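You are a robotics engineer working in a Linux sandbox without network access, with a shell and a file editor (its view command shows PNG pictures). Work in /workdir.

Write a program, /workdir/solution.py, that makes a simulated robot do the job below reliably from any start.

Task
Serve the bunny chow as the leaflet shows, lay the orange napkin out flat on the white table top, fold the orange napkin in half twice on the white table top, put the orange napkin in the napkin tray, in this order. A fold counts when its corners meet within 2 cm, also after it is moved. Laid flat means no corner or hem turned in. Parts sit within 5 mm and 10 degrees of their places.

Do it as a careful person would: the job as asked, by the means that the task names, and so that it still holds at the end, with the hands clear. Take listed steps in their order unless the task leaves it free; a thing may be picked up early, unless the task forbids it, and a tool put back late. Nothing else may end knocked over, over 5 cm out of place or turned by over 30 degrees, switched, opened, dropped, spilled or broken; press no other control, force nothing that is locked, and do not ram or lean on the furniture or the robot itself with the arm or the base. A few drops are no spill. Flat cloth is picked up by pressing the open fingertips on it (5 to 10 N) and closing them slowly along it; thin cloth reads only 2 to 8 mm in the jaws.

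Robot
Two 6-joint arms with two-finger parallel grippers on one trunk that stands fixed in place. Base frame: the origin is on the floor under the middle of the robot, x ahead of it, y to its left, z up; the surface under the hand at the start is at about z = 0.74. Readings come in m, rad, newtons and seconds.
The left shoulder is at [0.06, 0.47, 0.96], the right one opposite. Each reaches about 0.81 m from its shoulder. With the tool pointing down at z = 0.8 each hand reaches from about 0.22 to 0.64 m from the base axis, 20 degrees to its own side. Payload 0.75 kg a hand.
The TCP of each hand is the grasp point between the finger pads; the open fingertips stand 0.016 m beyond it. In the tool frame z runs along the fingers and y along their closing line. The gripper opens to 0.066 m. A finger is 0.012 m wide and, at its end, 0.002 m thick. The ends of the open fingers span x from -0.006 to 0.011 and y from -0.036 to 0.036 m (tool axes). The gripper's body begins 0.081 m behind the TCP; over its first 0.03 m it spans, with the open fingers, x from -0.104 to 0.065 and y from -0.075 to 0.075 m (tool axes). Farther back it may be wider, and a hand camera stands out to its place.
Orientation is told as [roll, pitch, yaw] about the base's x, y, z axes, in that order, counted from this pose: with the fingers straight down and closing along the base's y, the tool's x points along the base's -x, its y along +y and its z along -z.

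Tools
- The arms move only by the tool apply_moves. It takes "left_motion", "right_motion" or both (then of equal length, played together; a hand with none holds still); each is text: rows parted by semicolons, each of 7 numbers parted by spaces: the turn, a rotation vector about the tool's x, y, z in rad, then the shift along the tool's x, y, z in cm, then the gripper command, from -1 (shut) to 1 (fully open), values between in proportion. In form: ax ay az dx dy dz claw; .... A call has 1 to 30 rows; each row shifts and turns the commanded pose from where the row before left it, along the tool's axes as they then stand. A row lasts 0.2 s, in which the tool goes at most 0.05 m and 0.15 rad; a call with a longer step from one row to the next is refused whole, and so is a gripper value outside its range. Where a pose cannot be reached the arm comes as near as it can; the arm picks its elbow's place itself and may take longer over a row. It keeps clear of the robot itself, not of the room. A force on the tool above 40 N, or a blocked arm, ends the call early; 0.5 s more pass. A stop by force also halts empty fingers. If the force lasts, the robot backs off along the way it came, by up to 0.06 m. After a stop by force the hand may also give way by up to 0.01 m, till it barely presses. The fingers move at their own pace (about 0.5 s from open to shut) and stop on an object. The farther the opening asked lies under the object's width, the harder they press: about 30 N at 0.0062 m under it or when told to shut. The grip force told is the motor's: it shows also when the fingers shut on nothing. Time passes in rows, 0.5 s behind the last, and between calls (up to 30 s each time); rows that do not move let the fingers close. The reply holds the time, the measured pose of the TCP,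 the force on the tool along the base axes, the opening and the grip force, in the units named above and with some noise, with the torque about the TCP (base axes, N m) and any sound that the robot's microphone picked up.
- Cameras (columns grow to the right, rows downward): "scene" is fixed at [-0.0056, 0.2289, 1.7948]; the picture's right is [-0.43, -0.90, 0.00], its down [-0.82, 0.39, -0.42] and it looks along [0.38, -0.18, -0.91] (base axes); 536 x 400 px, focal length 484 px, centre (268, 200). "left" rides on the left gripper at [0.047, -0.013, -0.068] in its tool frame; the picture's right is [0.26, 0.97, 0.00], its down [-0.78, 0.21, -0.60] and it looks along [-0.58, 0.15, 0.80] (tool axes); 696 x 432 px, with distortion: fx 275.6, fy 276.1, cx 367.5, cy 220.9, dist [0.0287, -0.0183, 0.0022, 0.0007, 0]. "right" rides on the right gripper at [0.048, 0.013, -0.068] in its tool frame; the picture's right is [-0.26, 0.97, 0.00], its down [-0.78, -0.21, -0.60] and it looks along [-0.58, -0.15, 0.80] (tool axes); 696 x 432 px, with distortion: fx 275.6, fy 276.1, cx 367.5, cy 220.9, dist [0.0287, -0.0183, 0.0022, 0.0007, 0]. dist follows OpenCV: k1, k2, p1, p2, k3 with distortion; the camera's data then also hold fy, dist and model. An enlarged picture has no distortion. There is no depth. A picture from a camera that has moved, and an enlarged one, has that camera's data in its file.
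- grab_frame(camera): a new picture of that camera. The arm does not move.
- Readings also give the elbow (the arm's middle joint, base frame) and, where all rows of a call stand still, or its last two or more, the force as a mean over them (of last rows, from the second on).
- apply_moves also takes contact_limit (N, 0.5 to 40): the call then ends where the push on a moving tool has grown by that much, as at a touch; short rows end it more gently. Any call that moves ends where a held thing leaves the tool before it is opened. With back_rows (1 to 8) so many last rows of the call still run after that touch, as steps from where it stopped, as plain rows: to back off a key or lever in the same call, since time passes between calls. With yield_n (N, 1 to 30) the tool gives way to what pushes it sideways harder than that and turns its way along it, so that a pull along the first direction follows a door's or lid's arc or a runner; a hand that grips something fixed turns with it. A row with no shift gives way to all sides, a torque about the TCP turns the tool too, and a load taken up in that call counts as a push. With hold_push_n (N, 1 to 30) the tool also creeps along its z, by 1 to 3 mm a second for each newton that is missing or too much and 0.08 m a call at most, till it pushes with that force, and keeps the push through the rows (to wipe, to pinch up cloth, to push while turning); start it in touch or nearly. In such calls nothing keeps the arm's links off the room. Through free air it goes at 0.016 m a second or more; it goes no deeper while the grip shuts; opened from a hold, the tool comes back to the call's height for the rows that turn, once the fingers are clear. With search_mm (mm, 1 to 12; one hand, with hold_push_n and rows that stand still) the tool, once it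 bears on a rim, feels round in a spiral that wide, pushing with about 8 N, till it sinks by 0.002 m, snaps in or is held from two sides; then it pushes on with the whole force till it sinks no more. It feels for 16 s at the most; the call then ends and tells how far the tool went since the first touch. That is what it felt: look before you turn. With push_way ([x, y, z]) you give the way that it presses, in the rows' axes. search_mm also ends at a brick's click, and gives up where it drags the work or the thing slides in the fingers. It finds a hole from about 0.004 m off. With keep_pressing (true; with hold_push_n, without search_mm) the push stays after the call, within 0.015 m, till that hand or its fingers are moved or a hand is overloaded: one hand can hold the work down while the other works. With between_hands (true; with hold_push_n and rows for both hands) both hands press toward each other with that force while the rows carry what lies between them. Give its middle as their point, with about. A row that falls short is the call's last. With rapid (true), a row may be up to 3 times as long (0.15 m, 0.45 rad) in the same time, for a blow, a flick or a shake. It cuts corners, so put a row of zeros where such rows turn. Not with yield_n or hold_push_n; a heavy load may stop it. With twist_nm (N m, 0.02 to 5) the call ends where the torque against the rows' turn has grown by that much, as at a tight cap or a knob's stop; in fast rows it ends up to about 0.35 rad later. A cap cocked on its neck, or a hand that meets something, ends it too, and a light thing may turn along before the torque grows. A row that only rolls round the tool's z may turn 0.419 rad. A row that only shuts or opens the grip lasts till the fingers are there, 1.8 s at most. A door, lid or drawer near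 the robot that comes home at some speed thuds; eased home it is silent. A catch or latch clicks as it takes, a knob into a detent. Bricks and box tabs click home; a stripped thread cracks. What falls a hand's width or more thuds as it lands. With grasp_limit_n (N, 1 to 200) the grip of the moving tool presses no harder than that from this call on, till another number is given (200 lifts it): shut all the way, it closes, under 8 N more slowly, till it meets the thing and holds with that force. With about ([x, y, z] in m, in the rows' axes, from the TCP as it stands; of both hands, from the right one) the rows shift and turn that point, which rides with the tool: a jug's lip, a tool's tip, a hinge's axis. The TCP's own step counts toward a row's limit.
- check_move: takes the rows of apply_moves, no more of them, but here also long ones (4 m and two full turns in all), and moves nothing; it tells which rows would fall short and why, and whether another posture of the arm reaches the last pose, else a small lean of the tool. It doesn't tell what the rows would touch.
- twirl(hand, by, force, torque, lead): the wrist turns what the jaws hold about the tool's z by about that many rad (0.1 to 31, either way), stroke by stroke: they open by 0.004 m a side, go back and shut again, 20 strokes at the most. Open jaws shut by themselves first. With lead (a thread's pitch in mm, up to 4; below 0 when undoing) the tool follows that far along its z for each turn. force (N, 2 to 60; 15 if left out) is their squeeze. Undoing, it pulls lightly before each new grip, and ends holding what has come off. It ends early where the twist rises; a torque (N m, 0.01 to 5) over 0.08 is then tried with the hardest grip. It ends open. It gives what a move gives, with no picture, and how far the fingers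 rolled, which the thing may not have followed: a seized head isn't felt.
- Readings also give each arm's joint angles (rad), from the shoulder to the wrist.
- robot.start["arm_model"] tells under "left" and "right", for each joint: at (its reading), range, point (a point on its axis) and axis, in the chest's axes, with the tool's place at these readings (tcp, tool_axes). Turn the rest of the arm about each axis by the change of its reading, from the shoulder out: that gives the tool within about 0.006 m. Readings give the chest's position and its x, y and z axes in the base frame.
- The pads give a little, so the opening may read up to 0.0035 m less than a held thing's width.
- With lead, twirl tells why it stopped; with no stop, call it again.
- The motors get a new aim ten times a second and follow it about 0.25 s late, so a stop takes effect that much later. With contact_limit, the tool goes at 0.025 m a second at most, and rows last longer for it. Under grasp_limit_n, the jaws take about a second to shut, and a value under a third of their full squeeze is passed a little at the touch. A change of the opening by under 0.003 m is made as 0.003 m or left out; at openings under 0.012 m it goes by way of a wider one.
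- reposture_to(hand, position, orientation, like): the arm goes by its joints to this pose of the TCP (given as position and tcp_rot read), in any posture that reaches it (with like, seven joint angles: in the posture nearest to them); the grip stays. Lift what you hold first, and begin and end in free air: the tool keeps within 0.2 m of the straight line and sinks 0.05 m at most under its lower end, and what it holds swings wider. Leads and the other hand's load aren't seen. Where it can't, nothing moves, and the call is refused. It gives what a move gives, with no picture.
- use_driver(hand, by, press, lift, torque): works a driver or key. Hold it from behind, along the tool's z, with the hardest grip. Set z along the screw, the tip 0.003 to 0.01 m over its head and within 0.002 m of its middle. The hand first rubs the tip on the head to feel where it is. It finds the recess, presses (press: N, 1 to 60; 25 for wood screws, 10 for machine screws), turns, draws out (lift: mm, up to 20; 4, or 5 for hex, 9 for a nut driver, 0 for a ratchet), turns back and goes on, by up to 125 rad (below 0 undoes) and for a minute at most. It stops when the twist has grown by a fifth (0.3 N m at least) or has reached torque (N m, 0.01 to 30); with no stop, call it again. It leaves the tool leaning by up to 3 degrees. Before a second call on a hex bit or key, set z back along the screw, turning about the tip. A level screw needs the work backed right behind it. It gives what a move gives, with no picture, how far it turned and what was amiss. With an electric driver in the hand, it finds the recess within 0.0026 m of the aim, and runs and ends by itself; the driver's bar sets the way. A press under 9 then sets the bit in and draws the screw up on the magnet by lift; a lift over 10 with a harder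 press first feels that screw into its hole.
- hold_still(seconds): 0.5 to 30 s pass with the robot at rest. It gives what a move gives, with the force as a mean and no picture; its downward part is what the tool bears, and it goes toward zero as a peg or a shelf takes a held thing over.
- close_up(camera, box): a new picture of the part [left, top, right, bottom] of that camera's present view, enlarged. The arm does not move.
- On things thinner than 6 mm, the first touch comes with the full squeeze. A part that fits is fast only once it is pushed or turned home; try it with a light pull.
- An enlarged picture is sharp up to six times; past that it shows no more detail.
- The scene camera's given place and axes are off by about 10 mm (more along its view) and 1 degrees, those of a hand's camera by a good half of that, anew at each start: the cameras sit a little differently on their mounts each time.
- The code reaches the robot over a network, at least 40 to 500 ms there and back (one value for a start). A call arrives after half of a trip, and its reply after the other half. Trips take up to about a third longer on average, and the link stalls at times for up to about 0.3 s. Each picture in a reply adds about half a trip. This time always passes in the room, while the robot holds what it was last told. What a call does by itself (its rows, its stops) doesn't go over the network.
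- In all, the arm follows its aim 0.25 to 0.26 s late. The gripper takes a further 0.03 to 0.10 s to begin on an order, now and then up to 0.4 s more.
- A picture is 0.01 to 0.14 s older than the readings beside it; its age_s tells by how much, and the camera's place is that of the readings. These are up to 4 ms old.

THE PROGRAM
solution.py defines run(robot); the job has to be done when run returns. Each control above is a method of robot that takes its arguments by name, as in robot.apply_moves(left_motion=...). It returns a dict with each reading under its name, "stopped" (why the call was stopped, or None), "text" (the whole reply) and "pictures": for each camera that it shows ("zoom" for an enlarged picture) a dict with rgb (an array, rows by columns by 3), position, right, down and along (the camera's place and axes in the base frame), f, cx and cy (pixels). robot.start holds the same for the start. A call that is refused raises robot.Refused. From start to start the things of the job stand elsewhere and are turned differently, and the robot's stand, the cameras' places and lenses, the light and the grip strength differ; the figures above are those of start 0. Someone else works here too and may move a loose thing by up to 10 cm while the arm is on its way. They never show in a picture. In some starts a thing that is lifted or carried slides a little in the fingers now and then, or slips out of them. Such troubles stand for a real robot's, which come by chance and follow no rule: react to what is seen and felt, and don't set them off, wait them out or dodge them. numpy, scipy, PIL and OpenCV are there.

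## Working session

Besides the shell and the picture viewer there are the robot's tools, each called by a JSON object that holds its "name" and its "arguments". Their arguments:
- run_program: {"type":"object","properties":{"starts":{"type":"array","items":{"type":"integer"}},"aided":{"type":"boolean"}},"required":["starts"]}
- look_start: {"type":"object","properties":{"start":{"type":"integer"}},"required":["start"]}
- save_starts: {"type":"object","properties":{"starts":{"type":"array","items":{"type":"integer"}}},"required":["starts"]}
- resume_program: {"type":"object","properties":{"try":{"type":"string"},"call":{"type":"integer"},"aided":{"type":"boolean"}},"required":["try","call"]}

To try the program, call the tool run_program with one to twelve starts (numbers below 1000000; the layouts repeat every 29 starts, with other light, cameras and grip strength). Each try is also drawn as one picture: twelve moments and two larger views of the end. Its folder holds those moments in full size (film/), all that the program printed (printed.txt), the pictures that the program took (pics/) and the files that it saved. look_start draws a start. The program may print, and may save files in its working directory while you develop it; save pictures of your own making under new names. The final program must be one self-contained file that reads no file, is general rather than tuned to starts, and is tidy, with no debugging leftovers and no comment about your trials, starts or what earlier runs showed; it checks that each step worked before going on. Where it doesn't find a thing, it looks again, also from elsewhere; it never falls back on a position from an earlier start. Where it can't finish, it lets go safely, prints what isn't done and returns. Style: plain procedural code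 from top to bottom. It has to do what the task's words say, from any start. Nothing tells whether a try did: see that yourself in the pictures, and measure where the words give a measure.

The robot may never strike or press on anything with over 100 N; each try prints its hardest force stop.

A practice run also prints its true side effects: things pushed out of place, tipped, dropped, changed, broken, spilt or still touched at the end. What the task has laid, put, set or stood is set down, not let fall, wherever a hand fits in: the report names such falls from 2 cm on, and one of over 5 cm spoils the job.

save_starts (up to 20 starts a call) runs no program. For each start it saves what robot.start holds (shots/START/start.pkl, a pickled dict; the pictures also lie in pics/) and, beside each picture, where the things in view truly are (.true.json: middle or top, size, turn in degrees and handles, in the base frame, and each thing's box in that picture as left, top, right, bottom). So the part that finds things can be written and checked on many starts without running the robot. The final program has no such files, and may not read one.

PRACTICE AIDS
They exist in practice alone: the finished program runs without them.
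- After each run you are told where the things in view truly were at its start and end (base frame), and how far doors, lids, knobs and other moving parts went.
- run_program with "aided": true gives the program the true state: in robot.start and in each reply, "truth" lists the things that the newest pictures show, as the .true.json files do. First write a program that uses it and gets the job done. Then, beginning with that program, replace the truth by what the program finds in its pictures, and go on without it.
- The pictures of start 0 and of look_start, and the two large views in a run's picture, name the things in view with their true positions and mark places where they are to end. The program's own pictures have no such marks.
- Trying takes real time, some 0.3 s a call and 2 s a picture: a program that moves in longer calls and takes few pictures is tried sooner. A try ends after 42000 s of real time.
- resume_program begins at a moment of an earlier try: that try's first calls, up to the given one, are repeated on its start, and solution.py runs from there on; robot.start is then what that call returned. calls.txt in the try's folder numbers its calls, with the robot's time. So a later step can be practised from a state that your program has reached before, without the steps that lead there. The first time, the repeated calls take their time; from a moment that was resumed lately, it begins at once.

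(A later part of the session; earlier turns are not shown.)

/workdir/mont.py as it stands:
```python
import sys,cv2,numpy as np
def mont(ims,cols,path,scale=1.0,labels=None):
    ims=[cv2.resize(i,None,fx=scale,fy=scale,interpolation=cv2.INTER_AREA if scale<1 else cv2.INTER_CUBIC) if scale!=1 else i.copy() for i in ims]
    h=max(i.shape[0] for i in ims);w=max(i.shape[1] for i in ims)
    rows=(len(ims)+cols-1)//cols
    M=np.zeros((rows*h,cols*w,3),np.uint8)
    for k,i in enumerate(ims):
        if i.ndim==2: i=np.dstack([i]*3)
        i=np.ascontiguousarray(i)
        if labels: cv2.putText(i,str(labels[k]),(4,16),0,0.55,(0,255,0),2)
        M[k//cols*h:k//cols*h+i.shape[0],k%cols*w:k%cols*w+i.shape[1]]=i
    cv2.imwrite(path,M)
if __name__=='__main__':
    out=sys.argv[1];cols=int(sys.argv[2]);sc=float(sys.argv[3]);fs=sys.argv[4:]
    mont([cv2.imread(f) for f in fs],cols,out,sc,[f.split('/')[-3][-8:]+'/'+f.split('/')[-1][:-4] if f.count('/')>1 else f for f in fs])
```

View /workdir/v/a.png

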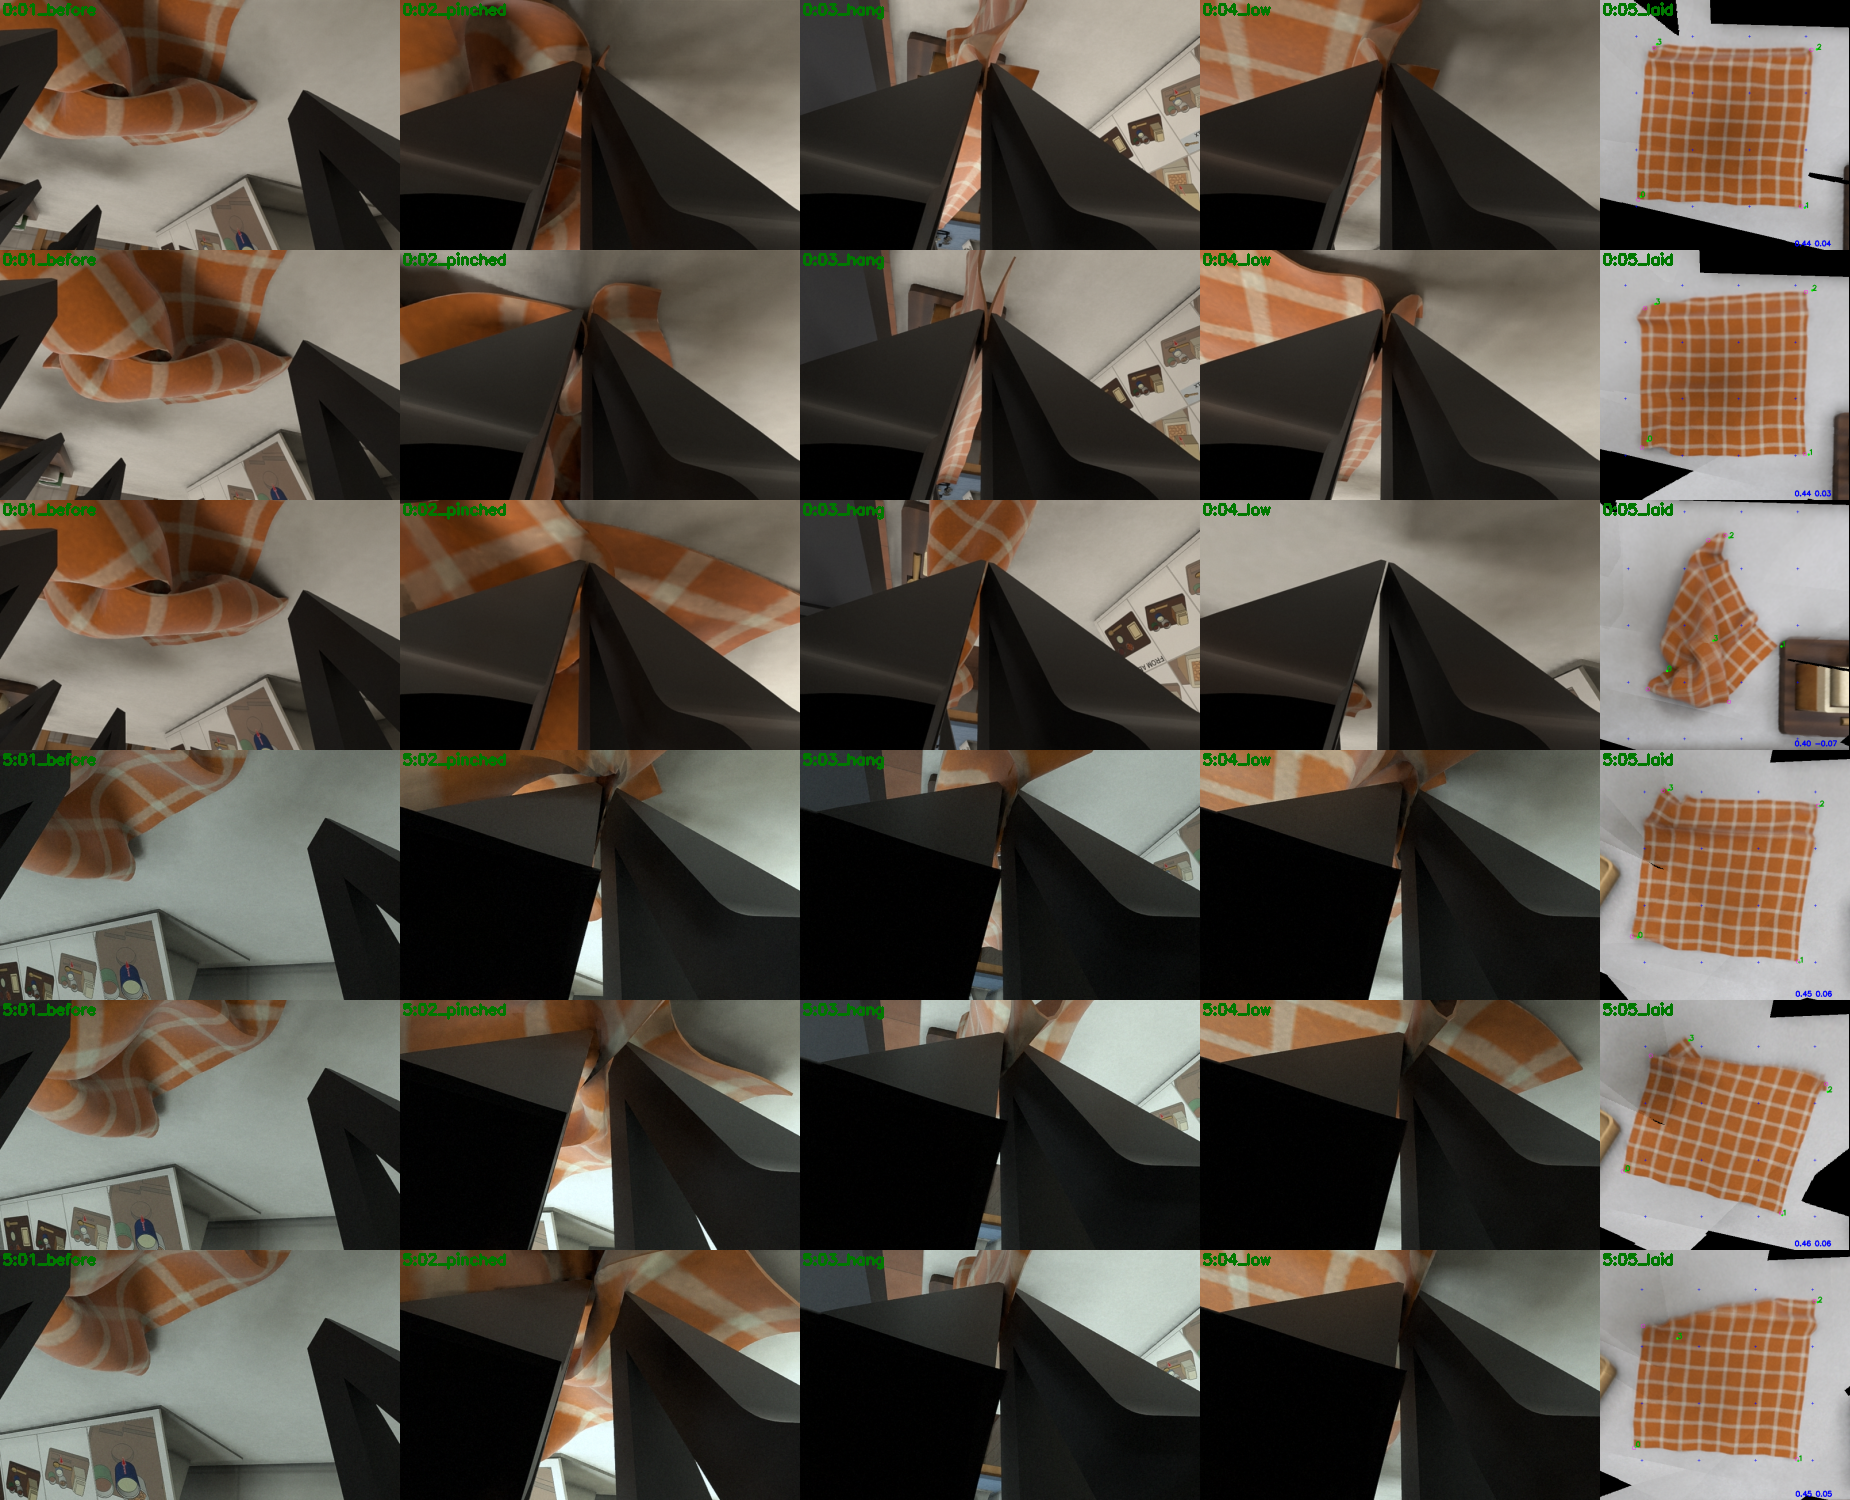

